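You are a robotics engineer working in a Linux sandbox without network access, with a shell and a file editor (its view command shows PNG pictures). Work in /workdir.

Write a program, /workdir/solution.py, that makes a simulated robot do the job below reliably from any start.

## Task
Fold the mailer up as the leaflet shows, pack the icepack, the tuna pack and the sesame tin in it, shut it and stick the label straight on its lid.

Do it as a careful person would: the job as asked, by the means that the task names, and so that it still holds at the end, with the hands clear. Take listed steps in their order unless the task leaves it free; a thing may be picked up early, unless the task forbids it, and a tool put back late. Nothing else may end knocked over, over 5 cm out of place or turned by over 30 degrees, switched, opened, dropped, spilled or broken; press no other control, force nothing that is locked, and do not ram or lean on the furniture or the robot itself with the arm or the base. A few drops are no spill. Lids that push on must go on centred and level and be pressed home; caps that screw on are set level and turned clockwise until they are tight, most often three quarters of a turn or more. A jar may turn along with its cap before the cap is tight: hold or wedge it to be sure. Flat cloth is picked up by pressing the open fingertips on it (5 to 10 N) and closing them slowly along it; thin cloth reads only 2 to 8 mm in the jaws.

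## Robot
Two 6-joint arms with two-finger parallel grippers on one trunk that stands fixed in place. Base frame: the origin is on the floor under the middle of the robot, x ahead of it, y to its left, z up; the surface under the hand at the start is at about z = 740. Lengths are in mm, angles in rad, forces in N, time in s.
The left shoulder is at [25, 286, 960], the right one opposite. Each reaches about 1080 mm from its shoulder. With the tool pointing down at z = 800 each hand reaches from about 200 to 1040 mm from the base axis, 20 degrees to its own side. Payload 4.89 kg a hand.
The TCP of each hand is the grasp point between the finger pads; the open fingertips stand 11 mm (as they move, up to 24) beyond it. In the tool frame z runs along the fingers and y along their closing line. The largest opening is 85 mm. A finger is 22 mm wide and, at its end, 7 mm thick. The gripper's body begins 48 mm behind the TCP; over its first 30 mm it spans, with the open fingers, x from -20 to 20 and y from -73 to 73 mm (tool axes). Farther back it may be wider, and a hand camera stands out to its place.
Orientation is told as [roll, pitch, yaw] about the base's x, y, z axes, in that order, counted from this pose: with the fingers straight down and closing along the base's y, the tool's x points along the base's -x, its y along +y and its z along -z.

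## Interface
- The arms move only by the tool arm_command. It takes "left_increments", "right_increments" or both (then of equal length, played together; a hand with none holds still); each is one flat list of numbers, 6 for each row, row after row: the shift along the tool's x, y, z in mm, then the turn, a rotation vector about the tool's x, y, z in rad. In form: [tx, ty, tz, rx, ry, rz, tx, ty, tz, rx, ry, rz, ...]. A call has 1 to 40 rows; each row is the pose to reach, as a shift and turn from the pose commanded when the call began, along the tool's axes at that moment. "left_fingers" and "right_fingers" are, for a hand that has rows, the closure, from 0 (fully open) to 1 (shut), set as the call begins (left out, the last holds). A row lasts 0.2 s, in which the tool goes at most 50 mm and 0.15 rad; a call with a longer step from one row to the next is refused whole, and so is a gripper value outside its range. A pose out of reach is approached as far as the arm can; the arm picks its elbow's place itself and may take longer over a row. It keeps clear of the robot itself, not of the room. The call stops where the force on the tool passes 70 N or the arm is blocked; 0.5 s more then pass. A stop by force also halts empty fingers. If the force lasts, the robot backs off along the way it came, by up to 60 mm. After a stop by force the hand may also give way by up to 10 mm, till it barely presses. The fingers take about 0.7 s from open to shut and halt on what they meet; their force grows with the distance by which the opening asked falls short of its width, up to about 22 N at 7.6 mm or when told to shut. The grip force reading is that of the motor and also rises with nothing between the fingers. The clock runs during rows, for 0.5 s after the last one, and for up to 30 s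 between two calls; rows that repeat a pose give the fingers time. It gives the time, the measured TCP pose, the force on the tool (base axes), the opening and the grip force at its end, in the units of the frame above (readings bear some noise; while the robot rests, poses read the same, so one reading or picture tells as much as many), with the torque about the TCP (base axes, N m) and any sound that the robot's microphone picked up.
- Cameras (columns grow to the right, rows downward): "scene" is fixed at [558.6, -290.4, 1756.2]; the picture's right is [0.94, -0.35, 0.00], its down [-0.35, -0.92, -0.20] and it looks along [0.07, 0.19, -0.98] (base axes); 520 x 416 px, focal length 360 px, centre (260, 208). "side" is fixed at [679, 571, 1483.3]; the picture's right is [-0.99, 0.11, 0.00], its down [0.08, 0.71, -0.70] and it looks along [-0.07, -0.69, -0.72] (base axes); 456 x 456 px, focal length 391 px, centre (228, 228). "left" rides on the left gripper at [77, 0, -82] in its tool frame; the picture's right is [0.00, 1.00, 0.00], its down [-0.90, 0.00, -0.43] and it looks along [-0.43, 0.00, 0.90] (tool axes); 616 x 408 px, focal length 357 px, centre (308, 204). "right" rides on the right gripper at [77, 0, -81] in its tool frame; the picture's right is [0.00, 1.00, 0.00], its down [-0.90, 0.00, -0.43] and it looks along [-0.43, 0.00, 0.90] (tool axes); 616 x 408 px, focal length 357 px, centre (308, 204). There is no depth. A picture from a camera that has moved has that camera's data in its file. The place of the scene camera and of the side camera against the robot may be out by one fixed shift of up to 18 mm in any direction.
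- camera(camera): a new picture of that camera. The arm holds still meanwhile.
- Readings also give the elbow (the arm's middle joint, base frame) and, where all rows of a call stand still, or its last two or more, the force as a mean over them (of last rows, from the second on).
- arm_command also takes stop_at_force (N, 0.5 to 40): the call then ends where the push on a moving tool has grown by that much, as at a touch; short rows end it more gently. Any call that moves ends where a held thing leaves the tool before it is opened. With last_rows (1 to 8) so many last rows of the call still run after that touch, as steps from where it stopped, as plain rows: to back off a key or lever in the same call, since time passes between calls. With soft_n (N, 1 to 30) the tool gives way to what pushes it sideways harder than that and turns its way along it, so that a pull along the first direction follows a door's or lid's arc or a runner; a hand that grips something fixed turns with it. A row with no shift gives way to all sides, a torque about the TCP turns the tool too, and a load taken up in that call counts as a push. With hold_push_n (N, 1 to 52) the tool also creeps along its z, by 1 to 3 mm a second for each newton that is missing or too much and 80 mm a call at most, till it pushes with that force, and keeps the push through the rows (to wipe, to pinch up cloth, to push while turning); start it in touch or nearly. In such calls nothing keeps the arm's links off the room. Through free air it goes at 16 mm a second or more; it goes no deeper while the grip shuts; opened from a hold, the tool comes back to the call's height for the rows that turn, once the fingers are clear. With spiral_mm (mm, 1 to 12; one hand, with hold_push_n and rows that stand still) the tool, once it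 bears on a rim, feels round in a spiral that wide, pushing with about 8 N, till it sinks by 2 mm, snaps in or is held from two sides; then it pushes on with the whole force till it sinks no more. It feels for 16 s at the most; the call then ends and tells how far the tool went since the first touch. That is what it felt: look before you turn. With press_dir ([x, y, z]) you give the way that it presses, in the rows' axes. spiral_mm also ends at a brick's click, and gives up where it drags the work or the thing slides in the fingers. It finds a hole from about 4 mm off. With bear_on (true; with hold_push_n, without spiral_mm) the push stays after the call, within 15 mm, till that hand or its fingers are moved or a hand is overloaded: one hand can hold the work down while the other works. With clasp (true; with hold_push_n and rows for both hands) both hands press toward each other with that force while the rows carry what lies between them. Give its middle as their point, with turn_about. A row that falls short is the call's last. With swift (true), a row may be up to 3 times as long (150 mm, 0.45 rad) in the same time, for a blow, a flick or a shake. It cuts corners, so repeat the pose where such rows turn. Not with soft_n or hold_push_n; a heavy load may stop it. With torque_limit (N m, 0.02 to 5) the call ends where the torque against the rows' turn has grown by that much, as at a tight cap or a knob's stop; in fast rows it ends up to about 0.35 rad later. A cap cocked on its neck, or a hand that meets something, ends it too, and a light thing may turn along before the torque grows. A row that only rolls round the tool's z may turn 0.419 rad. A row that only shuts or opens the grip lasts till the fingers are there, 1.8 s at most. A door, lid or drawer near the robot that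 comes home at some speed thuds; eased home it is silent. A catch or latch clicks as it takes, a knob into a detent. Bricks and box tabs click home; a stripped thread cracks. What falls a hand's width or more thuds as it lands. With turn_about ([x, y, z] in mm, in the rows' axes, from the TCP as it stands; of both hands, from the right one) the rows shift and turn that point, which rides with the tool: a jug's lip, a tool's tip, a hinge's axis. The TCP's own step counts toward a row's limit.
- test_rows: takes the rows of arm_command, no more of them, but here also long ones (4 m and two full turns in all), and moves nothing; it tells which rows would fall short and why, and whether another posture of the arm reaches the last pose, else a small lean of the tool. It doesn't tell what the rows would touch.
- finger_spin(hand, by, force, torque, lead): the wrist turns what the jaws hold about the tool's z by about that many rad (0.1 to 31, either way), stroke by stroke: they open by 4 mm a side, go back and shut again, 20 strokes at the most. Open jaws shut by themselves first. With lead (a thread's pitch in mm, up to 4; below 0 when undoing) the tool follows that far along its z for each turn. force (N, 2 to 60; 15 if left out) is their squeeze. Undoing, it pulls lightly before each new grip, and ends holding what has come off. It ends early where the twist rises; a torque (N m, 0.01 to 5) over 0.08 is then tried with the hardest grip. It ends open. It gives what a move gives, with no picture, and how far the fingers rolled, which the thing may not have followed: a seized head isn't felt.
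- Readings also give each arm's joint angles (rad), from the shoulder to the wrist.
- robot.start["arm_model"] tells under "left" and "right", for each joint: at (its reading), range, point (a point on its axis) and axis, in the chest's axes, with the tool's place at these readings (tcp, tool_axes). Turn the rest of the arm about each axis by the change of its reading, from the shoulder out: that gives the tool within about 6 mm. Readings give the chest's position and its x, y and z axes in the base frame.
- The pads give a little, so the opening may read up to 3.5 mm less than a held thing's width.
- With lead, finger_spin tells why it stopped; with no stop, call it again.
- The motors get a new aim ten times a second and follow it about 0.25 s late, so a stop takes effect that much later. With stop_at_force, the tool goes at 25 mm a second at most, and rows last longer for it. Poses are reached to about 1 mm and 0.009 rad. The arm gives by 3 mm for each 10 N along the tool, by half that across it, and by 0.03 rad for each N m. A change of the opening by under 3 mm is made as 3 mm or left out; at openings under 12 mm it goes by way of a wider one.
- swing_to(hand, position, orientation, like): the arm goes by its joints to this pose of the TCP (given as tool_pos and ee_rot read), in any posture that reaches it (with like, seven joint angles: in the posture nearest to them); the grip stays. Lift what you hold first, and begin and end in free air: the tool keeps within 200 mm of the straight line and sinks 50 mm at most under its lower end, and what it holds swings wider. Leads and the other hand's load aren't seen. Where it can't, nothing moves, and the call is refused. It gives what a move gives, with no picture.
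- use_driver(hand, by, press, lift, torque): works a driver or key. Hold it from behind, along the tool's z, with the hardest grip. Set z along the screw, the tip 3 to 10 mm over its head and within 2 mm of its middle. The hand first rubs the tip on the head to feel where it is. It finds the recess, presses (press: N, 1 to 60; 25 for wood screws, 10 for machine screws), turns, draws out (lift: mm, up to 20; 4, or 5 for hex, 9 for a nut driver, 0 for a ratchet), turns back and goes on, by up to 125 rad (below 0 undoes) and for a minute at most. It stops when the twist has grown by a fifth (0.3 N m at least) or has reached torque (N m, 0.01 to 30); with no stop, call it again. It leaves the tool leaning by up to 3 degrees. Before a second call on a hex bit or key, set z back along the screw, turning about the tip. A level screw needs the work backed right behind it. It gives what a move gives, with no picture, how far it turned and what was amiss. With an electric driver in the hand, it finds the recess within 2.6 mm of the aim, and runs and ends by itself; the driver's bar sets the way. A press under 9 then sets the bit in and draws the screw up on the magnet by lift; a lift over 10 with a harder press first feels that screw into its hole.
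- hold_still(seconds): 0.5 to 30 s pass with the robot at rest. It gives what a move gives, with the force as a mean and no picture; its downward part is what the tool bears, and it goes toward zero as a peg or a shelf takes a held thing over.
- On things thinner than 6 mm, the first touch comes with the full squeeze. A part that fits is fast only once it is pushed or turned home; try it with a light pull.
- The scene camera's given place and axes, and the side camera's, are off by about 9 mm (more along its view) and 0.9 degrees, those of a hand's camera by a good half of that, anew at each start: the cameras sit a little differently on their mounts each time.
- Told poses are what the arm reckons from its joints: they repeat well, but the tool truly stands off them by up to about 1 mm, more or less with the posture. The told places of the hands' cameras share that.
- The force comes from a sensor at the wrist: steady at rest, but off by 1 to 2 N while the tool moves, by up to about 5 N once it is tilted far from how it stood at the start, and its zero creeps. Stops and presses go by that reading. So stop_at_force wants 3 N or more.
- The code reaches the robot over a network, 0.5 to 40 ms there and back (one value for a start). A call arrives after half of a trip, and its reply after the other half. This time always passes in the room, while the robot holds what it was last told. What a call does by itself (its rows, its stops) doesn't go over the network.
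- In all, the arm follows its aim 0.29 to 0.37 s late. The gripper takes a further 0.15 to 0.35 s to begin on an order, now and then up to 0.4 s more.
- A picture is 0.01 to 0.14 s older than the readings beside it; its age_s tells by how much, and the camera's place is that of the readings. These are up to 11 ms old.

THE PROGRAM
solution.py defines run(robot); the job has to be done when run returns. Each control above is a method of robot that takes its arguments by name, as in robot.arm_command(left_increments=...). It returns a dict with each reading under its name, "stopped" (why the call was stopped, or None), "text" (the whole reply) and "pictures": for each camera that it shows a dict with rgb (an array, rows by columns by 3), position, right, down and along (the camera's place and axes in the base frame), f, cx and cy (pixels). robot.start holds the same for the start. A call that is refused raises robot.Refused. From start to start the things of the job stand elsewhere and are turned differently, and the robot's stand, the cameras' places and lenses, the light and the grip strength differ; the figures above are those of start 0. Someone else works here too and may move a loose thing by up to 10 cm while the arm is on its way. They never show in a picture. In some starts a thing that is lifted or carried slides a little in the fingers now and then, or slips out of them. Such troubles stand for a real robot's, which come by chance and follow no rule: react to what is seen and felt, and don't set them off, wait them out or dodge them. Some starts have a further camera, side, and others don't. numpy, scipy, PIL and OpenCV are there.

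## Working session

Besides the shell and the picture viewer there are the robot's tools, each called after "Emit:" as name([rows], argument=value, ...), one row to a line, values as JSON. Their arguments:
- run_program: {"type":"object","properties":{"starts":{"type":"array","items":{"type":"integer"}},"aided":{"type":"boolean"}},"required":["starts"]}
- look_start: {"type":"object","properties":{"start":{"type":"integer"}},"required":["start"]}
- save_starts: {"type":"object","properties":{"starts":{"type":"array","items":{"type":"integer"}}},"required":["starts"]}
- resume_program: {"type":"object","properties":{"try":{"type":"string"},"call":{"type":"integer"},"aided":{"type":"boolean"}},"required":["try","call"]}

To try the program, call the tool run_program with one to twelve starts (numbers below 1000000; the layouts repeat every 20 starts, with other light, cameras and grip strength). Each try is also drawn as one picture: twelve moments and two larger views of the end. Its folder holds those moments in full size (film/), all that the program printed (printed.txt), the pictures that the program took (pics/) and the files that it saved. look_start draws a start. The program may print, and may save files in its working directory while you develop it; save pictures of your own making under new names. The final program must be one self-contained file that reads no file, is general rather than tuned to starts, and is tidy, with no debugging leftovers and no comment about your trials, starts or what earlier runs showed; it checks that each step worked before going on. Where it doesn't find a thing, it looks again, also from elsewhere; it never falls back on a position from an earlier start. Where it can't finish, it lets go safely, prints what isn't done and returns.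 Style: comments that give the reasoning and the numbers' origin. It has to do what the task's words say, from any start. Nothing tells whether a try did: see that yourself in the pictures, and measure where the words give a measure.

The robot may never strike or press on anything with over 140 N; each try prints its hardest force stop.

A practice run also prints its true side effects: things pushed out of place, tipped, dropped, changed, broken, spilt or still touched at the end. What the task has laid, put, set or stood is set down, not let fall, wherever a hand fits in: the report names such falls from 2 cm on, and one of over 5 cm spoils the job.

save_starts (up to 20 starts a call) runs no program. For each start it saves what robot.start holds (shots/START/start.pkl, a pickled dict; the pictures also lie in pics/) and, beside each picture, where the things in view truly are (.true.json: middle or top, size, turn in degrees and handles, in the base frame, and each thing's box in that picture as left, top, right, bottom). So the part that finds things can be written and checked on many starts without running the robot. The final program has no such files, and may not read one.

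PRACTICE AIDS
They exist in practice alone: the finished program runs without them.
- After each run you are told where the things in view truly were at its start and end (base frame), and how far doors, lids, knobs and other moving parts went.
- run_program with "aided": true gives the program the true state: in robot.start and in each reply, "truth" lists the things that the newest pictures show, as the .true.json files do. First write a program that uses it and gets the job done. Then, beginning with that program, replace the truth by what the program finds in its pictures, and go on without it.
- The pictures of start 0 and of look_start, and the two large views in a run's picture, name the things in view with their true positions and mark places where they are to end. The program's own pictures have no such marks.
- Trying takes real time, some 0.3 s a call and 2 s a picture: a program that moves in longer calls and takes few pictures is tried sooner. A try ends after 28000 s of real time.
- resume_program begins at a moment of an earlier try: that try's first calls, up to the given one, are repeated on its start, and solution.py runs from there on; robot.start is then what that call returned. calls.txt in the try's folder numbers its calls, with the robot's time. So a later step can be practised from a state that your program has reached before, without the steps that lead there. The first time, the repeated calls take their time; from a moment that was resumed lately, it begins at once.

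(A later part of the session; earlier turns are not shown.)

```bash
cd /workdir; cat dev/s4.py dev/s5.py dev/s6.py dev/s7.py
```

```text
LH=V(51.5,0,71)
def lidpose(lam,pose):
    L=ry(-rad(lam)); return LH+L@pose[0],L@pose[1]
def bend_lid(b,to=-75):
    def ps(lam,out=1.5):
        R=lean(np.interp(lam,(-75,0),(-10,-35)),-15,(0,-1,0)); L=ry(-rad(lam))
        return Q(LH+L@V(-out,-20,88),R,L@EX)
    p,R=ps(0,25)
    b.mv(W,[(p+V(-20,-60,0),R),(p,R)],gap=0)
    b.mv(W,[ps(a) for a in np.arange(0,to-1,-7.5)],step=15,hold=1); b.log('bent')
    b.mv(W,[ps(a) for a in np.arange(to+7.5,-10,7.5)],step=15,hold=1); b.rel(W,(-30,-60,20)); b.log('lid')
def pack(b,name,k,wid):
    t=b.TT[name]; c=V(*t['centre']); c[2]=740; a=rad(t['yaw']); e=V(np.cos(a),np.sin(a),0)
    if e[1]<0: e=-e
    tilt,s=(17,38) if k==0 else (0,0)
    R=frame(-(UP+e*np.tan(rad(tilt))),x=e); g=wid+16; off=(0,0,tipz(wid))
    def wp(z): return b.local(P(c+e*s+UP*z,R,off))
    b.mv(W,[wp(190),wp(40)],gap=g,hold=1); b.mv(W,[wp(13)],step=8,hold=2); f0=b.F(W)
    b.mv(W,[wp(13)],gap=wid-8,hold=4); b.log('grip',off=off); b.mv(W,[wp(30),wp(190)],hold=4); print('weight',b.F(W)-f0)
    R=lean(0,0,(0,-1,0)); y=-s
    b.mv(W,[P((-10,-150,190),R,off),P((-10,y,170),R,off),P((0,y,110),R,off),P((0,y,55),R,off)],hold=2); b.log('over',off=off)
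    for z in ((43,39,36,33),(39,35,32,29),(47,45,43))[k]:
        b.mv(W,[P((0,y,z),R,off)],step=3,hold=2); b.log(z,[W,H],off)
        if abs(b.F(W)[2])>4: break
    b.rel(W,(0,0,3 if k==0 else 1),hold=1); b.mv(W,[b.aim(W)],gap=wid+4,hold=3); b.log('let',off=off)
    b.mv(W,[P((0,y,90),R,off),P((-10,y,170),R,off)],step=15); b.snap(W); print(b.TT[name]['centre'],b.TT[name]['yaw'],b.TT[name]['tilt'])
    b.mv(W,[P((-10,-150,190),R,off)])
def isfake(b): return type(b.r).__name__=='Fake'
def one_finger(R,g,side,d):
    """Point (tool axes) of the finger on the given side that is foremost along d."""
    sg=np.sign(R[:,1]@side); t=tipz(g)
    pts=np.array([(sx*x,sg*(g/2+y),t-z) for sx in (1,-1) for x,y,z in ((9,0,0),(11,0,2),(9,6.5,0),(11,6.5,2),(7.5,13,6.5))])
    h=pts@(R.T@d); w=np.exp((h-h.max())/0.7); p=w@pts/w.sum()
    return p+(R.T@d)*(h.max()-p@(R.T@d))
def hold_top(b,via=(),n=38):
    R=lean(0,25,(0,1,0)); off=(-4.5,0,tipz(64)); p=V(-5,90,73.5)
    b.mv(H,list(via)+[P(p+V(0,20,50),R,off),P(p+UP*8,R,off)],gap=64,hold=1); b.sync(H)
    b.mv(H,[P(p+UP*(1 if isfake(b) else 0),R,off)],step=4)
    b.mv(H,[b.aim(H)],hold=8,hold_push_n=n,bear_on=True,press=-UP); b.log('held',[H],off)
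def tuck(b,lam,via=(),peak=122):
    R=lean(0,-45,(0,-1,0)); off=(0,0,tipz(3)); C=V(0,0,100)
    def ps(t,back=0):
        T=ry(-rad(t)); p,_=P(V(0,-42,135)-R[:,2]*back,R,off); return lidpose(lam-np.interp(t,(66,peak),(0,22)),(C+T@(p-C),T@R))
    b.mv(W,list(via)+[ps(0,70)],gap=45); b.mv(W,[ps(0)],step=20,hold=1); b.mv(W,[ps(0)],gap=3*isfake(b),hold=4); b.log('tuck pinched')
    b.mv(W,[ps(t) for t in np.linspace(0,peak,18)[1:]],hold=2); b.log('peak')
    b.mv(W,[ps(t) for t in np.linspace(peak,66,9)[1:]],hold=1); b.mv(W,[ps(66)],gap=30,hold=2); b.mv(W,[ps(66,70)]); b.log('tuck')
def wing(b,lam,via=(),last=12):
    R1=lean(0,-62,(0,0,-1)); C=V(0,-79,0); off=(0,0,tipz(3))
    def turned(w,back=0):
        T=rz(-rad(w)); p,_=P(V(0,-79-32,52)-R1[:,2]*back,R1,off); return lidpose(lam,(C+T@(p-C),T@R1))
    b.mv(W,list(via)+[turned(0,60)],gap=45); b.mv(W,[turned(0)],step=20,hold=1); b.mv(W,[turned(0)],gap=3*isfake(b),hold=4); b.log('wing pinched')
    b.mv(W,[turned(t) for t in np.linspace(0,120,17)[1:]],hold=2); b.log('peak')
    b.mv(W,[turned(t) for t in np.linspace(120,64,9)[1:]],hold=1); b.mv(W,[turned(64)],gap=30,hold=2); b.mv(W,[turned(64,65)]); b.log('half')
    R=lean(0,-70,(0,0,-1))
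    def ps(w,g,r=47,out=0):
        d=V(-np.sin(rad(w)),-np.cos(rad(w)),0); n=V(-np.cos(rad(w)),np.sin(rad(w)),0)
        s=one_finger(R,g,-EX,n); c=V(0,-79,58)+d*r-n*1.5-EY*out; c[2]-=(R@V(-s[0],0,0))[2]
        return lidpose(lam,P(c,R,s))
    b.mv(W,[turned(30,75),ps(50,55,out=50)],gap=55)
    b.mv(W,[ps(w,55) for w in np.arange(50,91,10)],step=12,hold=1); b.log('90')
    b.mv(W,[ps(w,55) for w in np.arange(100,131,10)],step=12)
    for w,g in ((145,43),(157,31),(164,20)): b.mv(W,[ps(w,g)],gap=g,step=5,hold=1); b.log(w)
    p=lidpose(lam,P((1.5-last/2,-79+48,62),R,(-9,0,tipz(last)))); b.mv(W,[p],gap=last,step=3,hold=3); b.log('squeezed')
    b.mv(W,[ps(150,35)],gap=35,step=5,hold=1); b.mv(W,[ps(w,55) for w in (130,115,100,85)]+[ps(85,55,out=70)],gap=55,step=15); b.log('wing')
def shut(b,lam0,via=(),y=0):
    cam=(0,-1,0)
    def on_lid(lam,r): return LH+ry(-rad(lam))@V(1.5,y,r)
    def a_only(lam,lx,g=85,r=82):
        R=lean(lx,0,cam); off=(0,np.sign(R[:,1]@EX)*g/2,tipz(g)); p=on_lid(lam,r)
        p=p+R@V(0,np.sign(off[1]),0)*max(0,(on_lid(lam,101.5)-p)@R[:,1]*np.sign(off[1]))
        return P(p,R,off)
    def vee(lam,tau,dA,dB):
        A=on_lid(lam,100-dA); B=LH+ry(-rad(lam))@(V(0,y,100)+ry(-rad(tau))@V(1.5,0,dB)); d=A-B; g=np.linalg.norm(d)
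        R=lean(-np.degrees(np.arctan2(d[2],d[0])),0,cam); return P((A+B)/2,R,(0,0,tipz(g))),g
    def side(lam,out=1.5):
        L=ry(-rad(lam)); return Q(LH+L@V(out,-35,76),ry(rad(max(14-lam,0)))@lean(0,np.interp(lam,(-35,60),(-58,-30))),L@-EX)
    p,R=side(lam0,14)
    b.mv(W,list(via)+[(p+V(15,-80,40),R),(p,R)],gap=0)
    b.mv(W,[side(l) for l in np.linspace(lam0,70,16)],step=15,hold=1); b.log('70')
    b.mv(W,[side(l) for l in np.linspace(63,25,6)]+[side(25,30)],step=15,hold=1); b.log('rest')
    p,R=a_only(30,10)
    b.mv(W,[(p+V(0,0,45),R)],gap=85); b.mv(W,[a_only(l,12) for l in (30,37,43)],step=15,hold=1); b.log('43')
    b.mv(W,[a_only(43,12,72,78)],gap=72,step=4,hold=1); b.mv(W,[a_only(43,10,62,74)],gap=62,step=4,hold=1)
    for tau,dA,dB in ((85,28,44),(103,32,42),(118,35,40)):
        p,g=vee(43,tau,dA,dB); b.mv(W,[p],gap=g,step=5,hold=1); b.log(tau)
    b.snap('side')
    b.mv(W,[vee(l,118,35,40)[0] for l in (47,51,55)],step=5); b.log('55')
    p,g=vee(61,112,35,38); b.mv(W,[p],step=5,hold=1); b.log('61')
    b.mv(W,[a_only(62,-5,60,66)],gap=60,step=5,hold=1); b.mv(W,[a_only(63,3,85,68)],gap=85,step=6,hold=1); b.log('in')
    b.mv(W,[a_only(l,3,85,70) for l in np.arange(66,91,4)],step=6,hold=1); b.log('90')
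    for k in range(3):
        b.rel(W,(0,0,-2),hold=2); b.log('press')
        if b.F(W)[2]>12 or isfake(b): break
    b.rel(W,(0,0,60),step=8,hold=3); b.log('free')
def label_tool(dip): return frame((np.cos(rad(dip)),0,-np.sin(rad(dip))),x=(0,1,0))
def lab(b):
    t=b.TT['label']; print('   label',b.local((V(*t['centre']),np.eye(3)))[0].round(1),t['yaw'],t['tilt'],t['foot_top_z'],t['size'])
def lower(R,g): return (0,-np.sign(R[2,1])*g/2,tipz(g))
def fetch_label(b,dip=40,bite=7):
    t=b.TT['label']; keep=b.c,b.M; b.setM(t['centre'],rad(t['yaw']+90)); R=label_tool(dip); p=V(-23+bite,0,75); g=16
    b.mv(W,[P((-40,60,190),lean(-10,0,(-1,1,0))),P(p+V(-25,0,-6),R,lower(R,g))],gap=g,hold=2); b.sync(W)
    b.mv(W,[P(p+V(0,0,-6),R,lower(R,g)),P(p+V(-1,0,2),R,lower(R,g))],step=5,hold=1); b.snap(W); lab(b)
    b.mv(W,[P(p+V(1,0,7),R,lower(R,0))],gap=0,step=3,hold=4); b.snap(W); b.log('pinch'); lab(b)
    b.mv(W,[P(p+V(0,0,18),R),P(p+V(-15,0,45),R),P(p+V(-15,0,90),R)],step=8,hold=1); b.snap(W); lab(b)
    print('bite',23-(b.local((V(*b.TT['label']['centre']),R))[0]-b.tip(W))@R[:,2])
    b.c,b.M=keep
def lay_label(b,bite=7,dip=40,y=-20):
    R=label_tool(dip); free=46-bite; z=71.5; RH=lean(25,0,(0,1,0))
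    touch=V(23-free*np.cos(rad(dip+2)),y,z+free*np.sin(rad(dip+2))); end=V(-23+bite+1.5,y,z+7)
    b.go({W:[P(touch+V(0,-150,60),R),P(touch+UP*40,R),P(touch+UP*6,R)],H:[Q((30,120,170),lean(15,20,(-1,1,0)),-UP)]},{H:0},hold=2); b.snap(W); lab(b)
    b.mv(W,[P(touch,R),P(touch*.5+end*.5-EX*2,R),P(end,R)],step=3,hold=2); b.snap(W); b.log('laid'); lab(b)
    b.mv(H,[Q((30,y,140),RH,-UP),Q((13,y,z+12),RH,-UP),Q((13,y,z+2),RH,-UP)],step=20)
    b.mv(H,[b.aim(H)],hold=8,hold_push_n=7,bear_on=True,press=-UP); b.log('held',[H]); b.snap(W); lab(b)
    b.mv(W,[P(end+UP*2,R,lower(R,12))],gap=12,step=3,hold=3); b.snap(W); b.log('open',[W,H]); lab(b)
    for k in range(4):
        b.rel(W,(-5,0,1),step=2.5,hold=1); b.snap(W); b.log('draw',[W,H]); lab(b)
    b.rel(W,(-30,-100,60)); b.unhold(60); b.snap(H,'side'); lab(b)
VF=lambda:[Q((-10,170,130),lean(0,45),-UP),Q((-50,130,150),lean(0,35,(-1,1,0)),-UP)]
def stage(b,n):
    print('==',n,b.last['clock'] if 'clock' in b.last else '')
    if isfake(b): b.r.marks.append((n,len(b.r.trace)))
def job(b,m0=1):
    b.mirror(m0); stage(b,'back'); back_wall(b); fake(b,BW=86); b.retruth()
    stage(b,'front'); front_wall(b); fake(b,FW=85); b.retruth()
    stage(b,'ears'); b.mv(W,[Q((-100,-200,170),lean(0,-30),-UP),Q((0,-220,150),lean(0,-50),-UP)],gap=0)
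    ear(b,1); ear(b,-1); b.retruth()
    b.unhold(); park(b,H)
    b.mirror(-m0); b.hold(0,156,lean(0,50),30)
    ear(b,1); ear(b,-1); b.retruth(); stage(b,'nudge'); nudge(b); b.unhold(); park(b,H); park(b,W)
    for m in (1,-1):
        b.mirror(m); stage(b,'side%d'%m)
        pinch_front(b,VF())
        b.mv(W,[P((-8,-260,200),lean(0,-40))])
        side_wall(b)
        if isfake(b): c='RL'[m<0]; b.r.latch('BW','FW',*[c+k for k in('fe','be','out','top','in')])
        if m>0: unpinch_front(b); park(b,W)
        b.retruth(); b.log('end')
    b.brief=1; stage(b,'bend')
    b.mv(W,[P((-50,-150,170),lean(-15,-25,(-1,-1,0)))]); bend_lid(b); fake(b,LID=-34.5)
    b.mv(W,[P((-10,-150,190),lean(0,0,(0,-1,0)))]); stage(b,'pack')
    if not isfake(b): pack(b,'icepack',0,52); pack(b,'tuna pack',1,48); pack(b,'sesame tin',2,50)
    b.retruth(); lam=b.ang('LID'); stage(b,'tuck')
    tuck(b,lam,[P((40,-170,240),lean(20,-25,(-1,-1,0)))]); stage(b,'wing-1'); wing(b,lam,[P((40,-200,220),lean(15,-40,(-1,-1,0)))])
    b.mv(W,[P((20,-230,170),lean(0,-45))]); unpinch_front(b); b.mirror(1); stage(b,'wing1')
    pinch_front(b,VF()[1:]); wing(b,lam,[P((40,-230,190),lean(15,-45,(-1,-.5,0)))])
    b.mv(H,[b.aim(H)],gap=30,hold=2); b.rel(H,(0,35,60)); stage(b,'shut')
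    hold_top(b); shut(b,lam,[P((60,-220,190),lean(25,-60,(-1,0,0)))]); b.unhold(60); b.retruth(); b.log('end')
    b.rel(W,(0,-60,100)); b.mv(H,[P((-10,230,190),lean(0,40))]); stage(b,'label')
    if not isfake(b): fetch_label(b); lay_label(b)
```

```bash
cd /workdir; cat dev/lib0.py dev/lib1.py dev/lib2.py dev/lib3.py; cat dev/mk; ls runs | tail -5; ls dev
```

```text
import numpy as np, cv2, pickle, time
from scipy.spatial.transform import Rotation as Rot, Slerp
R0 = np.diag([-1.0, 1.0, -1.0])
def rpy2R(e): return Rot.from_euler('xyz', e).as_matrix() @ R0
def R2rpy(R): return Rot.from_matrix(R @ R0).as_euler('xyz')
def rz(a): return Rot.from_euler('z', a).as_matrix()
def ry(a): return Rot.from_euler('y', a).as_matrix()
def rx(a): return Rot.from_euler('x', a).as_matrix()
rad = np.radians
def V(*a): return np.array(a, float)

class Bot:
    def __init__(s, robot):
        s.r = robot; s.last = robot.start
        s.cmd = {h: s.meas(h) for h in ('left', 'right')}
    def meas(s, h):
        return np.array(s.last[h + '_tool_pos'], float), rpy2R(s.last[h + '_ee_rot'])
    def move(s, goals, step=40, astep=0.13, fingers=None, hold=0, **kw):
        # goals: {hand: [(p,R),...]}
        n = None; paths = {}
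        K = len(next(iter(goals.values())))
        cur = {h: s.cmd[h] for h in goals}
        for h in goals: paths[h] = []
        for k in range(K):
            n = 1
            for h in goals:
                p, R = goals[h][k]; p0, Ra = cur[h]
                n = max(n, int(np.ceil(np.linalg.norm(p - p0) / step)), int(np.ceil(Rot.from_matrix(Ra.T @ R).magnitude() / astep)))
            for h in goals:
                p, R = goals[h][k]; p0, Ra = cur[h]
                rv = Rot.from_matrix(Ra.T @ R).as_rotvec()
                for i in range(1, n + 1):
                    paths[h].append((p0 + (p - p0) * i / n, Ra @ Rot.from_rotvec(rv * i / n).as_matrix()))
                cur[h] = (np.array(p, float), R)
        for h in goals: paths[h] += [paths[h][-1]] * hold
        N = len(next(iter(paths.values())))
        for a in range(0, N, 40):
            args = dict(kw)
            for h in goals:
                p0, Ra = s.cmd[h]; rows = []
                for p, R in paths[h][a:a + 40]:
                    rows += list(Ra.T @ (p - p0)) + list(Rot.from_matrix(Ra.T @ R).as_rotvec())
                args[h + '_increments'] = [float(v) for v in rows]
                if fingers and h in fingers: args[h + '_fingers'] = float(fingers[h])
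            s.last = s.r.arm_command(**args)
            for ln in s.last['text'].split('\n'):
                if any(w in ln.lower() for w in ('sound','click','heard','thud')): print('   ~~',ln[:120])
            if s.last['stopped']:
                for h in goals: s.cmd[h] = s.meas(h)
                if 'held thing left' in s.last['stopped'] and not kw.get('stop_at_force'):
                    k = a + int(s.last['stopped'].split('row ')[1].split()[0]); print('(let go, going on)')
                    if k < N: return s.move({h: paths[h][k:] for h in goals}, step=step, astep=astep, **kw)
                break
            for h in goals: s.cmd[h] = paths[h][a:a + 40][-1]
        return s.last
    def pic(s, cam):
        r = s.r.camera(camera=cam)
        return r
SHORT={'mailer front wall':'FW','mailer back wall':'BW','mailer lid':'LID','mailer tuck flap':'TUCK'}
for s_,c_ in (('left','L'),('right','R')):
    for n_,k_ in (('front ear','fe'),('back ear','be'),('outer wall','out'),('wall top','top'),('inner wall','in'),('lid wing','wing')):
        SHORT[f'mailer {s_} {n_}']=c_+k_
def unit(v):
    v=np.array(v,float); return v/np.linalg.norm(v)
def frame(z,y=None,x=None):
    z=unit(z)
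    if y is not None:
        y=np.array(y,float); y=unit(y-z*(y@z)); x=np.cross(y,z)
    else:
        x=np.array(x,float); x=unit(x-z*(x@z)); y=np.cross(z,x)
    return np.stack([x,y,z],1)
class X(Bot):
    def __init__(s,robot):
        super().__init__(robot); s.out=[]; s.T={}
        s.setM()
    def truth(s,r=None):
        r=r or s.last
        return {t['name']:t for t in r.get('truth',[])}
    def setM(s,c=None,yaw=None):
        if c is None:
            t=s.truth()['mailer']; c=t['centre']; yaw=rad(t['yaw']+90)
        s.c=V(c[0],c[1],740); s.M=rz(yaw)
    def P(s,tip,R,off=(0,0,24)):
        Rw=s.M@R
        return (s.c+s.M@np.array(tip,float)-Rw@np.array(off,float),Rw)
    def tip(s,h,off=(0,0,24),cmd=False):
        p,R=s.cmd[h] if cmd else s.meas(h)
        return s.M.T@(p+R@np.array(off,float)-s.c)
    def log(s,tag,hs=('left','right')):
        r=s.last; T=s.truth()
        o=f"[{tag}] t={r['clock']}"
        if r['stopped']: o+=f" STOP({r['stopped'][:70]})"
        for h in hs:
            F=s.M.T@np.array(r.get(h+'_mean force',r[h+'_contact_force']))
            o+=f" | {h[0]} tip{np.round(s.tip(h),1)} e{np.round(s.tip(h)-s.tip(h,cmd=True),1)} F{np.round(F,1)} g{r[h+'_finger_gap']}"
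        if 'mailer' in T: o+=f" | M{T['mailer']['centre']} {T['mailer']['yaw']} t{T['mailer']['tilt']}"
        o+=' '+' '.join(f"{k}={T[n]['now']:.0f}" for n,k in SHORT.items() if n in T and abs(T[n]['now'])>0.5)
        for k in r:
            if 'sound' in k or 'hear' in k: o+=f" {k}:{r[k]}"
        print(o)
    def snap(s,*cams):
        for c in cams:
            r=s.pic(c); r['state']={k:v for k,v in s.last.items() if k!='pictures'}; s.out.append(r)
            if 'truth' in r: s.last['truth']=r['truth']
    def save(s): pickle.dump(s.out,open('out.pkl','wb'))
np.set_printoptions(suppress=True,linewidth=200)
def _dir(s,h,d): return [float(v) for v in s.cmd[h][1].T@s.M@unit(d)]
X.dir=_dir
def _bear(s,h,n,d=(0,0,-1),rows=8):
    s.move({h:[s.cmd[h]]},hold=rows,hold_push_n=n,bear_on=True,press_dir=s.dir(h,d)); 
X.bear=_bear
def tipz(gap):
    # fingertip distance beyond the TCP as a function of the opening
    y=gap/2+12.5
    return 24-(57.1*np.cos(np.arcsin(0/57.1))-np.sqrt(57.1**2-(gap/2-5.0)**2))*0.93+0.2
def ang(b,k):
    n=[n for n,v in SHORT.items() if v==k][0]; T=b.truth()
    return T[n]['now'] if n in T else np.nan
SIDE={'left':1,'right':-1}; OTHER={'left':'right','right':'left'}
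UP=V(0,0,1)
def lean(x=0,y=0,cam=(-1,0,0)):
    """Tool leaning by x, y degrees toward the mailer's +x, +y; camera side toward cam."""
    return frame(-V(np.tan(rad(x)),np.tan(rad(y)),1),x=cam)
CLOSED=np.array([(sx*x,sy*y,z) for sx in(1,-1) for sy in (1,-1) for x,y,z in ((9,6.5,24),(11,6.5,22),(7.5,13,17.5))])
def support(R,d):
    """Point of the shut fingertips (tool axes) that is foremost along d; centred where several tie."""
    h=CLOSED@(R.T@d); w=np.exp((h-h.max())/0.7); p=w@CLOSED/w.sum()
    return p+(R.T@d)*(h.max()-p@(R.T@d))
class Y(X):
    def Q(s,p,R,d): return s.P(p,R,support(R,np.array(d,float)))
    def mv(s,h,poses,f=None,**kw):
        return s.move({h:poses},fingers=None if f is None else {h:f},**kw)
    def sync(s,h): s.cmd[h]=s.meas(h)
    def F(s,h): return s.M.T@np.array(s.last.get(h+'_mean force',s.last[h+'_contact_force']))
    def rel(s,h,d,**kw):
        p,R=s.cmd[h]; return s.mv(h,[(p+s.M@np.array(d,float),R)],**kw)
    def hold(s,h,x,y,R,n=35,via=None):
        s.mv(h,(via or [])+[s.Q((x,y,18),R,-UP),s.Q((x,y,10),R,-UP),s.Q((x,y,4),R,-UP)],f=1,step=30)
        s.bear(h,n,rows=8); s.sync(h)
    def unhold(s,h,dz=15):
        s.sync(h); s.rel(h,(0,0,dz+12),step=10); s.sync(h)
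    def retruth(s,cam='scene'):
        s.snap(cam); T=s.truth()
        t=T['mailer']; ys=[]
        s.setM(t['centre'],rad(t['yaw']+90))
    def edge_lift(s,h,hinge,e,r,n_in,R,top,push,gap=45):
        """hinge: point of the crease abreast of the contact; e: flat direction; n_in: into the edge."""
        sg=np.sign(R[:,1]@-n_in); off=(0,sg*gap/2,tipz(gap))
        edge=hinge+e*r; edge[2]=0
        s.mv(h,[s.P(edge-n_in*8+UP*50,R,off),s.P(edge-n_in*8+UP*7,R,off)],f=1-gap/85.,step=30,hold=1)
        s.mv(h,[s.P(edge-n_in*8-UP*4,R,off)],step=1.5,stop_at_force=3)
        t=s.tip(h,off); z0=t[2]
        s.mv(h,[s.P(t+n_in*16+UP*0.2,R,off)],step=1.5,stop_at_force=3)
        print('edge lift: table',z0.round(1),'edge',((s.tip(h,off)-edge)@n_in).round(1),bool(s.last['stopped']))
        ax=np.cross(e,UP)
        def turn(a): return Rot.from_rotvec(ax*rad(a)).as_matrix()
        s.mv(h,[s.cmd[h]],hold=5,hold_push_n=push,press_dir=s.dir(h,n_in))
        A=np.linspace(0,top,4); A=list(A)+[top*0.6]
        for a0,a1 in zip(A,A[1:]):
            s.sync(h); t=s.tip(h,off)
            s.mv(h,[s.P(t+(turn(a)-turn(a0))@e*r,R,off) for a in np.linspace(a0,a1,5)[1:]],step=10,hold_push_n=push,press_dir=s.dir(h,turn((a0+a1)/2)@n_in))
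            s.log('lift',[h])
        s.sync(h); s.rel(h,turn(A[-1])@-n_in*14,step=7); s.sync(h)
W,H='W','H'
class Z(Bot):
    """Everything in the mailer's frame, mirrored so that the worker W is on the -y side and the holder H on +y."""
    def __init__(s,robot):
        super().__init__(robot); s.out=[]; s.TT={}; s.note(); s.mirror(1)
    def note(s,r=None):
        for t in (r or s.last).get('truth',[]): s.TT[t['name']]=t
    def mirror(s,m):
        s.m=m; s.S=np.diag([1.,m,1.]); s.h={W:'right',H:'left'} if m>0 else {W:'left',H:'right'}
    def setM(s,c,yaw): s.c=V(c[0],c[1],740); s.M=rz(yaw)
    def retruth(s,cam='scene'):
        if type(s.r).__name__=='Fake': return
        if cam: s.snap(cam)
        T={t['name']:t for t in s.last['truth']}; t=T['mailer']; yaw=rad(t['yaw']+90)
        pv=[(T[n]['pivot'],p) for n,p in (('mailer left inner wall',165),('mailer right inner wall',-165),('mailer left outer wall',88.5),('mailer right outer wall',-88.5)) if n in T and 'pivot' in T[n] and (abs(p)<100 or abs(T.get(n.replace('inner','outer'),{'now':9})['now'])<2)]
        s.setM(t['centre'],yaw)
        if len(pv)>=2 and max(p for _,p in pv)-min(p for _,p in pv)>170:
            A=np.array([q[:2] for q,_ in pv]); y=np.array([p for _,p in pv]); k=np.polyfit(y,A,1)
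            s.setM((k[1]+V(*t['centre'][:2]))/2,np.arctan2(-k[0][0],k[0][1]))
        print('pose',s.c[:2].round(1),np.degrees(np.arctan2(s.M[1,0],s.M[0,0])).round(1))
    def world(s,pose): return s.c+s.M@s.S@pose[0], s.M@s.S@pose[1]@s.S
    def local(s,pose): return s.S@s.M.T@(pose[0]-s.c), s.S@s.M.T@pose[1]@s.S
    def at(s,h): return s.local(s.meas(s.h[h]))
    def aim(s,h): return s.local(s.cmd[s.h[h]])
    def tip(s,h,off=(0,0,24)): p,R=s.at(h); return p+R@np.array(off,float)
    def F(s,h): h=s.h[h]; return s.S@s.M.T@np.array(s.last.get(h+'_mean force',s.last[h+'_contact_force']))
    def gap(s,h): return s.last[s.h[h]+'_finger_gap']
    def sync(s,h): s.cmd[s.h[h]]=s.meas(s.h[h])
    def go(s,paths,gaps=None,press=None,**kw):
        if press is not None: kw['press_dir']=[float(v) for v in s.cmd[s.h[next(iter(paths))]][1].T@s.M@s.S@unit(press)]
        n=max(len(p) for p in paths.values())
        s.move({s.h[h]:[s.world(q) for q in p+[p[-1]]*(n-len(p))] for h,p in paths.items()},fingers={s.h[h]:min(1,max(0,1-g/85.)) for h,g in (gaps or {}).items() if g is not None},**kw)
        s.note()
        if 'hold_push_n' in kw:
            for h in paths: s.sync(h)
        elif s.last['stopped'] and 'stop_at_force' not in kw: print('!! stopped',s.last['stopped'])
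        else:
            for h in paths:
                e=np.linalg.norm(s.at(h)[0]-s.aim(h)[0])
                if e>4+0.45*np.linalg.norm(s.F(h)): print('!! short by',e.round(),[l for l in s.last['text'].split('\n') if 'reach' in l or 'short' in l]); s.sync(h)
        return bool(s.last['stopped'])
    def mv(s,h,path,gap=None,**kw): return s.go({h:path},{h:gap},**kw)
    def rel(s,h,d,**kw): p,R=s.aim(h); return s.mv(h,[(p+np.array(d,float),R)],**kw)
    def hold(s,x,y,R,n=40,via=(),h=H,z=3):
        s.mv(h,list(via)+[Q((x,y,z+15),R,-UP),Q((x,y,z+7),R,-UP),Q((x,y,z+1),R,-UP)],gap=0,step=30)
        s.mv(h,[s.aim(h)],hold=8,hold_push_n=n,bear_on=True,press=-UP)
    def unhold(s,dz=15,h=H):
        s.sync(h); s.rel(h,(0,0,dz),step=5); s.sync(h)
    def ang(s,k):
        if k[0] in 'WH': k={W:'RL',H:'LR'}[k[0]][s.m<0]+k[1:]
        n=[n for n,v in SHORT.items() if v==k][0]
        return s.TT[n]['now'] if n in s.TT else np.nan
    def log(s,tag,hs=(W,),off=(0,0,24)):
        r=s.last; T={t['name']:t for t in r.get('truth',[])}
        o=f"[{tag}] t={r['clock']:.0f}"
        if r['stopped']: o+=f" STOP({r['stopped'][:30]})"
        for h in hs: o+=f" |{h} {np.round(s.tip(h,off),1)} F{np.round(s.F(h),1)} g{s.gap(h)}"
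        if 'mailer' in T:
            t=T['mailer']; o+=f" |M{np.round((s.S@s.M.T@(V(*t['centre'])-s.c)),0)} {t['yaw']:.0f} t{t['tilt']}"
        o+=' '+' '.join(f"{k}={T[n]['now']:.0f}" for n,k in SHORT.items() if n in T and abs(T[n]['now'])>1.5 and (k in('LID','TUCK','Lwing','Rwing') or not getattr(s,'brief',0)))
        for k in r:
            if 'sound' in k or 'hear' in k: o+=f" {k}:{r[k]}"
        print(o.replace('  ',' ').replace('  ',' ').replace('[ ','['))
    def snap(s,*cams):
        for c in cams:
            r=s.pic(s.h.get(c,c)); r['state']={k:v for k,v in s.last.items() if k!='pictures'}; s.out.append(r)
            if 'truth' in r: s.last['truth']=r['truth']; s.note()
    def save(s): pickle.dump(s.out,open('out.pkl','wb'))
    def meet_edge(s,edge,n_in,R,push,gap,via=()):
        off=(0,np.sign(R[:,1]@-n_in)*gap/2,tipz(gap)); edge=V(edge[0],edge[1],0)
        s.mv(W,list(via)+[P(edge-n_in*7+UP*40,R,off),P(edge-n_in*7+UP*6,R,off)],gap=gap,step=30,hold=1)
        s.mv(W,[P(edge-n_in*7-UP*1,R,off)],step=1.5,stop_at_force=3)
        t=s.tip(W,off); z0=t[2]
        if z0<0.4:
            s.rel(W,UP*(0.8-z0),hold=1); print('raised to',s.tip(W,off)[2].round(1))
        s.rel(W,n_in*7.5,step=2)
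        if type(s.r).__name__=='Fake': return off
        for k in range(4):
            s.mv(W,[s.aim(W)],hold=5,hold_push_n=push,press=n_in)
            if -s.F(W)@n_in>push*0.75: break
        print('edge: table',z0.round(1),'edge',((s.tip(W,off)-edge)@n_in).round(1),s.F(W).round(1))
        return off
    def edge_lift(s,hinge,e,r,n_in,R,top,push,gap=45,via=()):
        off=s.meet_edge(hinge+e*r,n_in,R,push,gap,via)
        ax=np.cross(e,UP)
        def turn(a): return Rot.from_rotvec(ax*rad(a)).as_matrix()
        A=np.linspace(0,top,4)
        for a0,a1 in zip(A,A[1:]):
            t=s.tip(W,off)
            s.mv(W,[P(t+(turn(a)-turn(a0))@e*r,R,off) for a in np.linspace(a0,a1,5)[1:]],step=10,hold_push_n=push,press=turn((a0+a1)/2)@n_in)
        s.log('lift',off=off)
        s.rel(W,along(e,top)*16,step=8,hold=1); s.sync(W)
        return off
    def side_lift(s,hinge,e,r,n_in,R,top,push,gap=47,via=()):
        off=s.meet_edge(hinge+e*r,n_in,R,push,gap,via)
        p,R=s.aim(W); T=[Rot.from_rotvec(np.cross(e,UP)*rad(a)).as_matrix() for a in np.linspace(0,top,13)[1:]]
        s.mv(W,[(hinge+t@(p-hinge),t@R) for t in T],hold_push_n=push,press=n_in); s.log('lift',off=off)
        s.rel(W,-n_in*12,step=6,hold=1); s.sync(W)
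def P(tip,R,off=(0,0,24)): return (np.array(tip,float)-R@np.array(off,float),R)
def Q(p,R,d): return P(p,R,support(R,np.array(d,float)))
def along(e,a): return e*np.cos(rad(a))+UP*np.sin(rad(a))
def inward(e,a): return -e*np.sin(rad(a))+UP*np.cos(rad(a))
def arc(hinge,e,a,r,out=0): return hinge+along(e,a)*r-inward(e,a)*out
EX=V(1,0,0); EY=V(0,1,0)

def fake(b,**a):
    if type(b.r).__name__=='Fake': b.r.put(**{({W:'RL',H:'LR'}[k[0]][b.m<0]+k[1:] if k[0] in 'WH' else k):v for k,v in a.items()})
#!/bin/bash
cd /workdir; cat dev/lib0.py dev/lib1.py dev/lib2.py dev/lib3.py dev/s*.py dev/$1.py > solution.py; python3 -m py_compile solution.py
041_start43
042_start18
042_start23
042_start38
042_start43
__pycache__
e1.py
e10.py
e11.py
e12.py
e13.py
e14.py
e15.py
e2.py
e3.py
e4.py
e5.py
e6.py
e7.py
e8.py
e9.py
fake.py
g.py
kin.py
lib0.py
lib1.py
lib2.py
lib3.py
map_swept.py
mk
mont.py
off.py
ortho.py
ortho_all.py
s1.py
s2.py
s3.py
s4.py
s5.py
s6.py
s7.py
t5.py
t6.py
t7.py
v1.py
v2.py
v3.py
v4.py
v5.py
```

View /workdir/start0/pics/000_scene.png

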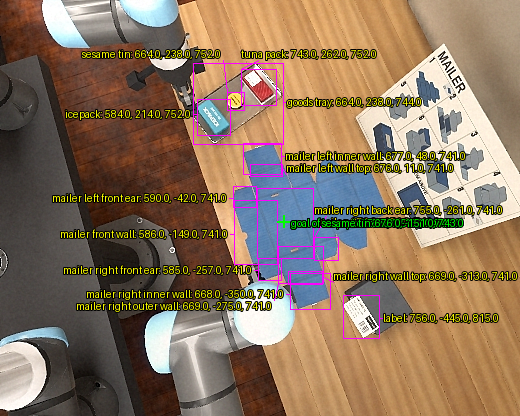

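```bash
cd /workdir; ls runs/042_start43 runs/042_start43/film | head -40; cat dev/e15.py; cat dev/fake.py; cat dev/off.py; cat dev/kin.py
```

```text
runs/042_start43:
calls.txt
film
film.png
log.txt
pics
printed.txt
solution.py

runs/042_start43/film:
00_0s.png
01_40s.png
02_54s.png
03_94s.png
04_119s.png
05_170s.png
06_211s.png
07_290s.png
08_346s.png
09_456s.png
10_535s.png
11_594s.png
import sys
def run(robot):
    keep=sys.stdout; sys.stdout=open('log.txt','w')
    try:
        b = Z(robot); b.retruth(None); job(b)
    except Exception as e:
        import traceback; traceback.print_exc(file=sys.stdout)
    finally: sys.stdout.close(); sys.stdout=keep
"""Offline stand-in: fixed base, kinematic grippers, plastic creases. Reports which gripper part touches what."""
import numpy as np, mujoco, pickle, cv2, sys
from scipy.spatial.transform import Rotation as Rot
sys.path.insert(0,'/workdir/dev'); from kin import Arm
R0=np.diag([-1.,1,-1])
def mir(p): return [(x,-y) for x,y in p]
ear=lambda s:[(s*55,86.5),(s*119.5,86.5),(s*119.5,110),(s*104.5,134),(s*55,134)]
wing=[(125,80),(131,97),(141,116),(154,131),(167,139),(194,139),(215,80)]
PAN=[('base',None,None,None,[(-50,-87),(50,-87),(50,87),(-50,87)],0),
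('FW','base',(-51.5,0),(0,1,0),[(-122,-86),(-53,-86),(-53,86),(-122,86)],174),
('BW','base',(51.5,0),(0,-1,0),[(53,-86),(120,-86),(120,86),(53,86)],174),
('LID','BW',(121.5,0),(0,-1,0),[(123,-78),(220,-78),(220,78),(123,78)],157),
('TUCK','LID',(221.5,0),(0,-1,0),[(223,-73),(265,-73),(279,-67),(285,-53),(285,53),(279,67),(265,73),(223,73)],146)]
for s,c in((1,'L'),(-1,'R')):
    f=(lambda p:p) if s>0 else mir
    PAN+=[(c+'fe','FW',(0,s*85),(s,0,0),f(ear(-1)),65),(c+'be','BW',(0,s*85),(s,0,0),f(ear(1)),65),
    (c+'out','base',(0,s*88.5),(s,0,0),f([(-53,90),(53,90),(53,156.5),(-53,156.5)]),106),
    (c+'top',c+'out',(0,s*158),(s,0,0),f([(-50,159.5),(50,159.5),(50,163.5),(-50,163.5)]),100),
    (c+'in',c+'top',(0,s*165),(s,0,0),f([(-49.5,166.5),(49.5,166.5),(47,232),(-47,232)]),100),
    (c+'wing','LID',(0,s*79),(s,0,0),f(wing),91)]
def hand_boxes(gap):
    """(name, centre, half sizes, rotation) in tool axes."""
    o=[('body',(0,0,-97),(20,37,27),0),('small',(-44,0,-102),(13,15,19),0),('cam',(82,0,-101),(18,15,16),0),('stalk',(50,0,-112),(16,8,5),0)]
    yj=gap/2+7.7; phi=np.arctan2(37,44)-np.arcsin((yj-13.2)/57.5); zj=-77.5+np.sqrt(57.5**2-(yj-13.2)**2); zt=zj+44.5
    for s in(1,-1):
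        def bar(n,a,b,hx,hw):
            a=np.array(a);b=np.array(b);m=(a+b)/2;d=b-a
            o.append((n,(0,s*m[0],m[1]),(hx,hw,np.hypot(*d)/2+hw*0.6),-s*np.arctan2(d[0],d[1])))
        o.append(('pad',(0,s*(gap/2+3.25),zt-18.75),(11,3.25,18.75),0)); o.append(('backing',(0,s*(gap/2+9.7),zt-25),(7.5,3.3,18.5),0))
        bar('follower',(yj,zj),(yj+18,zj-6.5),13.5,6); bar('link',(13.2,-77.5),(yj,zj),19.5,6)
        d=(30.6+31.5*np.cos(phi)+3.76*np.sin(phi),-83.5+31.5*np.sin(phi)-3.76*np.cos(phi))
        bar('coupler',d,(yj+18,zj-6.5),13.5,6.5); bar('driver',(30.6,-83.5),d,13.5,8)
    return o
class Fake:
    fake=True
    class Refused(Exception): pass
    def __init__(s,k=3,c=(530,-29),yaw=0.,extra=''):
        st=pickle.load(open(f'/workdir/shots/{k}/start.pkl','rb')); s.arm={h:Arm(st,h) for h in('left','right')}; s.q={h:s.arm[h].q0.copy() for h in s.arm}
        s.c=np.array([*c,740.]); s.M=Rot.from_euler('z',yaw).as_matrix()
        mesh=''.join(f'<mesh name="{n}" vertex="'+' '.join(f'{x/1e3} {y/1e3} {z}' for x,y in p for z in(0,.003))+'"/>' for n,_,_,_,p,_ in PAN)
        def body(n):
            _,_,h,a,_,L=[p for p in PAN if p[0]==n][0]
            j=f'<joint name="{n}" pos="{h[0]/1e3} {h[1]/1e3} .0015" axis="{a[0]} {a[1]} {a[2]}" damping="{L*2e-5}" armature="2e-5" stiffness="{L*.004}" range="-150 {100 if n[1:] in("top","in") else 185}"/>' if h else ''
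            return f'<body name="{n}">{j}<geom name="{n}" type="mesh" mesh="{n}" density="150" contype="1" conaffinity="1" friction=".4"/>'+''.join(body(p[0]) for p in PAN if p[1]==n)+'</body>'
        hands=''
        for h,ct in(('left',2),('right',4)):
            for i,(n,_,hs,_) in enumerate(hand_boxes(0)):
                hands+=f'<body mocap="true" pos="0 0 2"><geom name="{h[0]}.{n}.{i}" type="box" size="{hs[0]/1e3} {hs[1]/1e3} {hs[2]/1e3}" contype="1" conaffinity="0" friction=".4"/></body>'
            hands+=f'<body mocap="true" pos="0 0 2"><geom name="{h[0]}.cyl" type="cylinder" size=".0385 .07" contype="1" conaffinity="0"/></body>'
        ex=''.join(f'<exclude body1="{a}" body2="{b}"/>' for a,b in [('base',p[0]) for p in PAN if p[1]=='base']+[(c+'out',c+'in') for c in 'LR'])
        s.m=mujoco.MjModel.from_xml_string(f'<mujoco><option timestep=".002" integrator="implicitfast"/><default><geom solref=".005 1"/></default><asset>{mesh}</asset><worldbody><geom name="table" type="plane" size="1 1 1" pos="0 0 -.0002" contype="1" conaffinity="0"/>{hands}{body("base")}{extra}</worldbody><contact>{ex}</contact></mujoco>')
        s.d=mujoco.MjData(s.m); s.J=[s.m.joint(i).name for i in range(s.m.njnt)]; s.L=np.array([[p[5] for p in PAN if p[0]==n][0] for n in s.J])
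        s.peak=np.zeros(s.m.njnt); s.lock={}
        s.pose={h:(np.array(st[h+'_tool_pos']),Rot.from_euler('xyz',st[h+'_ee_rot']).as_matrix()@R0) for h in s.arm}; s.gap={h:85. for h in s.arm}
        s.t=0; s.n=0; s.place(); s.st=st; s.start=s.reply(None); s.start['arm_model']=st['arm_model']; s.start['chest position']=st['chest position']; s.shots=[]; s.quiet=False
    def put(s,**a):
        for n,v in a.items():
            i=s.J.index(n); s.d.qpos[i]=s.m.qpos_spring[i]=np.radians(v); s.peak[i]=abs(np.radians(v/0.62+16))
    def latch(s,*names):
        for n in names: s.put(**{n:90}); s.lock[n]=1
    def place(s):
        k=0
        for h in('left','right'):
            p,R=s.pose[h]; p=s.M.T@(p-s.c); R=s.M.T@R
            for n,c,hs,a in hand_boxes(s.gap[h])+[('cyl',(0,0,-170),0,0)]:
                s.d.mocap_pos[k]=(p+R@np.array(c,float))/1e3; ca,sa=np.cos(a),np.sin(a)
                mujoco.mju_mat2Quat(s.d.mocap_quat[k],(R@np.array([[1,0,0],[0,ca,-sa],[0,sa,ca]])).ravel()); k+=1
    def step(s):
        mujoco.mj_step(s.m,s.d,4); q=s.d.qpos; s.peak=np.maximum(s.peak,abs(q)); y=np.radians(16); sb=np.maximum(y,y+0.38*(s.peak-y))
        s.m.jnt_stiffness[:]=s.L*.0013/sb; s.m.qpos_spring[:]=np.clip(s.m.qpos_spring,q-sb,q+sb)
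        for n in s.lock: i=s.J.index(n); s.m.jnt_stiffness[i]=20; s.m.qpos_spring[i]=np.pi/2
        f=np.zeros(6)
        for i,c in enumerate(s.d.contact):
            a,b=s.m.geom(c.geom1).name,s.m.geom(c.geom2).name
            if '.' in b: a,b=b,a
            if '.' in a: k=a[:a.rindex('.')] if a.count('.')>1 else a; s.hit[k+'>'+b]=max(s.hit.get(k+'>'+b,0),-c.dist*1e3)
    def clear(s):
        n=len(hand_boxes(0))+1; G=[s.m.geom(i) for i in range(s.m.ngeom)]; Lg=[g.id for g in G if g.name[:2]=='l.']; Rg=[g.id for g in G if g.name[:2]=='r.']
        for a in Lg+Rg:
            for b,nm in [(0,'table'),(s.m.geom('base').id,'base')]+([(b,s.m.geom(b).name) for b in Rg] if a in Lg else []):
                d=mujoco.mj_geomDistance(s.m,s.d,a,b,0.01,None)*1e3
                if d<(5 if '.' in nm else 1.5 if 'pad' not in s.m.geom(a).name and 'backing' not in s.m.geom(a).name else -1.5): k=s.m.geom(a).name.rsplit('.',1)[0]+'>'+nm; s.hit[k]=max(s.hit.get(k,-9),-d)
    def links(s):
        B={}
        for h in s.arm:
            p,R,P,A=s.arm[h].fk(s.q[h]); B[h]=[(P[3],85),(P[4],62),(P[5],55),((P[5]+p)/2+0,45),(P[3]*.7+P[2]*.3,50),(P[3]*.35+P[2]*.65,50),(P[2],75),(p+R@np.array([82,0,-101]),25)]
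            for i,(c,r) in enumerate(B[h][:5]):
                d=r-(c[2]-740)
                if d>0: s.hit[f'{h[0]}.link{i}>table']=max(s.hit.get(f'{h[0]}.link{i}>table',0),d)
            if abs(np.sin(s.q[h][4]))<0.12: s.hit[h[0]+'.SINGULAR']=1
        d=max(r+r2-np.linalg.norm(c-c2)-(25 if i==0 else 0)-(25 if j==0 else 0) for i,(c,r) in enumerate(B['left']) for j,(c2,r2) in enumerate(B['right']))
        if d>-10: s.hit['arm>arm']=max(s.hit.get('arm>arm',-99),d)
        s.trace.append({h:(s.pose[h],s.gap[h]) for h in s.arm})
    trace=[]
    def reply(s,stop):
        r={'stopped':stop,'text':'','clock':s.t,'pictures':{}}
        for h in s.arm:
            p,R=s.pose[h]; r[h+'_tool_pos']=list(p); r[h+'_ee_rot']=list(Rot.from_matrix(R@R0).as_euler('xyz')); r[h+'_contact_force']=[0,0,0]; r[h+'_finger_gap']=round(s.gap[h],1)
            q=s.q[h]; r[h+'_joint angles']=[q[0],q[1],0,*q[2:]]
        import __main__; N={v:k for k,v in __main__.SHORT.items()}
        r['truth']=[{'name':N[n],'now':np.degrees(s.d.qpos[i])} for i,n in enumerate(s.J)]+[{'name':'mailer','centre':list(s.c+[0,0,1]),'yaw':np.degrees(np.arctan2(s.M[1,0],s.M[0,0]))-90,'tilt':0}]
        for t in r['truth'][:-1]: t['name']=t['name']
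        return r
    def camera(s,camera): return {'truth':s.reply(None)['truth'],'pictures':{}}
    def hold_still(s,seconds): return s.reply(None)
    def arm_command(s,**a):
        s.n+=1; s.hit={}; rows={h:np.reshape(a[h+'_increments'],(-1,6)) for h in s.arm if h+'_increments' in a}; p0=dict(s.pose); stop=None
        want={h:85*(1-a[h+'_fingers']) if h+'_fingers' in a else s.gap[h] for h in s.arm}; prev={h:np.zeros(6) for h in rows}; N=len(next(iter(rows.values())))
        for i in list(range(N))+[N-1]*2:
            for k in range(1,26):
                for h in rows:
                    v=prev[h]+(rows[h][i]-prev[h])*k/25; p,R=p0[h]; s.pose[h]=(p+R@v[:3],R@Rot.from_rotvec(v[3:]).as_matrix()); s.gap[h]+=np.clip(want[h]-s.gap[h],-1,1)
                s.place(); s.step()
                if 'stop_at_force' in a and max([0]+[v for k,v in s.hit.items() if k[0]==h[0]])>0.3: stop='touch'; break
                if 'stop_at_force' in a and s.pose[h][0][2]+s.pose[h][1][2,2]*21.5<741 and rows[h][-1,2]>3: stop='touch'; break
            if stop: break
            s.t+=0.2; s.clear()
            for h in rows:
                prev[h]=rows[h][i]; s.q[h],e=s.arm[h].ik(*s.pose[h],s.q[h])
                if e>1: s.hit[h[0]+'.REACH']=max(s.hit.get(h[0]+'.REACH',0),e)
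            s.links()
        bad={k:round(v,1) for k,v in s.hit.items() if not s.quiet or v>0.6 or not('pad' in k or 'backing' in k)}
        if bad: print('   call',s.n,' '.join(f'{k}:{v}' for k,v in bad.items()))
        return s.reply(stop)
    def draw(s,name='',views=((-150,30),(-90,5),(180,5),(180,89))):
        """Painter's rendering from several sides; azimuth of the eye in the mailer's frame."""
        from scipy.spatial import ConvexHull
        mujoco.mj_forward(s.m,s.d); faces=[]
        for g in range(1,s.m.ngeom):
            G=s.m.geom(g); R=s.d.geom_xmat[g].reshape(3,3); p=s.d.geom_xpos[g]
            if G.type==7: i=G.dataid[0]; v=s.m.mesh_vert[s.m.mesh_vertadr[i]:][:s.m.mesh_vertnum[i]]
            elif G.type==6: v=np.array([(a,b,c) for a in(1,-1) for b in(1,-1) for c in(1,-1)])*G.size
            else: v=np.array([(np.cos(t)*G.size[0],np.sin(t)*G.size[0],z*G.size[1]) for t in np.arange(10)*np.pi/5 for z in(1,-1)])
            v=(v@R.T+p)*1e3; col=(60,60,220) if G.name[:2]=='r.' else (60,170,60) if G.name[:2]=='l.' else (230,170,110)
            H=ConvexHull(v); faces+=[(v[t],e[:3],col) for t,e in zip(H.simplices,H.equations)]
        ims=[]; S=330; yy,xx=np.mgrid[:S,:S]
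        for az,el in views:
            az,el=np.radians([az,el]); e=np.array([np.cos(az)*np.cos(el),np.sin(az)*np.cos(el),np.sin(el)]); r=np.array([-np.sin(az),np.cos(az),0]); u=np.cross(e,r)
            im=np.full((S,S,3),255,np.uint8); zb=np.full((S,S),-1e9)
            for v,n,col in faces:
                if n@e<1e-3: continue
                w=v-(0,0,70); q=np.c_[w@r,-w@u]*0.8+S/2; m=np.zeros((S,S),np.uint8); cv2.fillConvexPoly(m,np.round(q*16).astype(np.int32),1,shift=4); k=m>0
                z=(w[0]@n-(xx[k]-S/2)/0.8*(r@n)+(yy[k]-S/2)/0.8*(u@n))/(n@e); z=np.clip(z,(w@e).min(),(w@e).max()); ok=z>zb[k]; idx=yy[k][ok],xx[k][ok]
                zb[idx]=z[ok]; im[idx]=np.array(col)*(0.65+0.35*(n@np.array([-.35,-.5,.8])))
            ims.append(im)
        im=np.hstack(ims); cv2.putText(im,name,(4,14),0,.5,(0,0,0)); s.shots.append(im); cv2.imwrite('/workdir/tmp/f.png',np.vstack(s.shots[-4:]))
import sys; sys.path.insert(0,'/workdir/dev')
for f in ['lib0','lib1','lib2','lib3']+sorted(x[:-3] for x in __import__('os').listdir('/workdir/dev') if x[0]=='s' and x.endswith('.py')): exec(open(f'/workdir/dev/{f}.py').read())
from fake import Fake
def new(k=3,c=(530,-29),yaw=0,**state):
    r=Fake(k,c,rad(yaw)); r.quiet=True; r.put(**state); b=Z(r); b.setM(c,rad(yaw)); return r,b
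def jump(r,b,h,pose,gap=0):
    n=b.h[h]; r.pose[n]=b.cmd[n]=b.world(pose); r.gap[n]=gap; r.place(); r.q[n],_=r.arm[n].ik(*r.pose[n],r.q[n],it=200); b.last=r.reply(None)
exec(sys.stdin.read())
import numpy as np
from scipy.spatial.transform import Rotation as Rot
def rod(a,t):
    K=np.array([[0,-a[2],a[1]],[a[2],0,-a[0]],[-a[1],a[0],0]]); return np.eye(3)+np.sin(t)*K+(1-np.cos(t))*K@K
class Arm:
    def __init__(s,start,h):
        m=start['arm_model'][h]; i=[0,1,3,4,5,6]; s.i=i
        s.q0=np.array(m['at'])[i]; s.rng=np.array(m['range'])[i]
        o=np.array(start['chest position'])
        s.pt=np.array(m['point'])[i]+o; s.ax=np.array(m['axis'])[i]; s.ax/=np.linalg.norm(s.ax,axis=1)[:,None]
        s.p=np.array(m['tcp'])+o; s.R=Rot.from_matrix(np.array(m['tool_axes']).T).as_matrix()
    def fk(s,q):
        R=np.eye(3); t=np.zeros(3); P=[];A=[]
        for k in range(6):
            P.append(R@s.pt[k]+t); A.append(R@s.ax[k])
            r=rod(s.ax[k],q[k]-s.q0[k]); t=t+R@(s.pt[k]-r@s.pt[k]); R=R@r
        return R@s.p+t,R@s.R,np.array(P),np.array(A)
    def ik(s,p,R,q,it=40):
        q=q.copy()
        for _ in range(it):
            pp,RR,P,A=s.fk(q); e=np.r_[p-pp,300*Rot.from_matrix(R@RR.T).as_rotvec()]
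            if np.linalg.norm(e)<0.05: break
            J=np.vstack([np.cross(A,pp-P).T,300*A.T]); d=J.T@np.linalg.solve(J@J.T+25*np.eye(6),e)
            q=np.clip(q+d*min(1,0.3/np.abs(d).max()),s.rng[:,0],s.rng[:,1])
        return q,np.linalg.norm(e)
```

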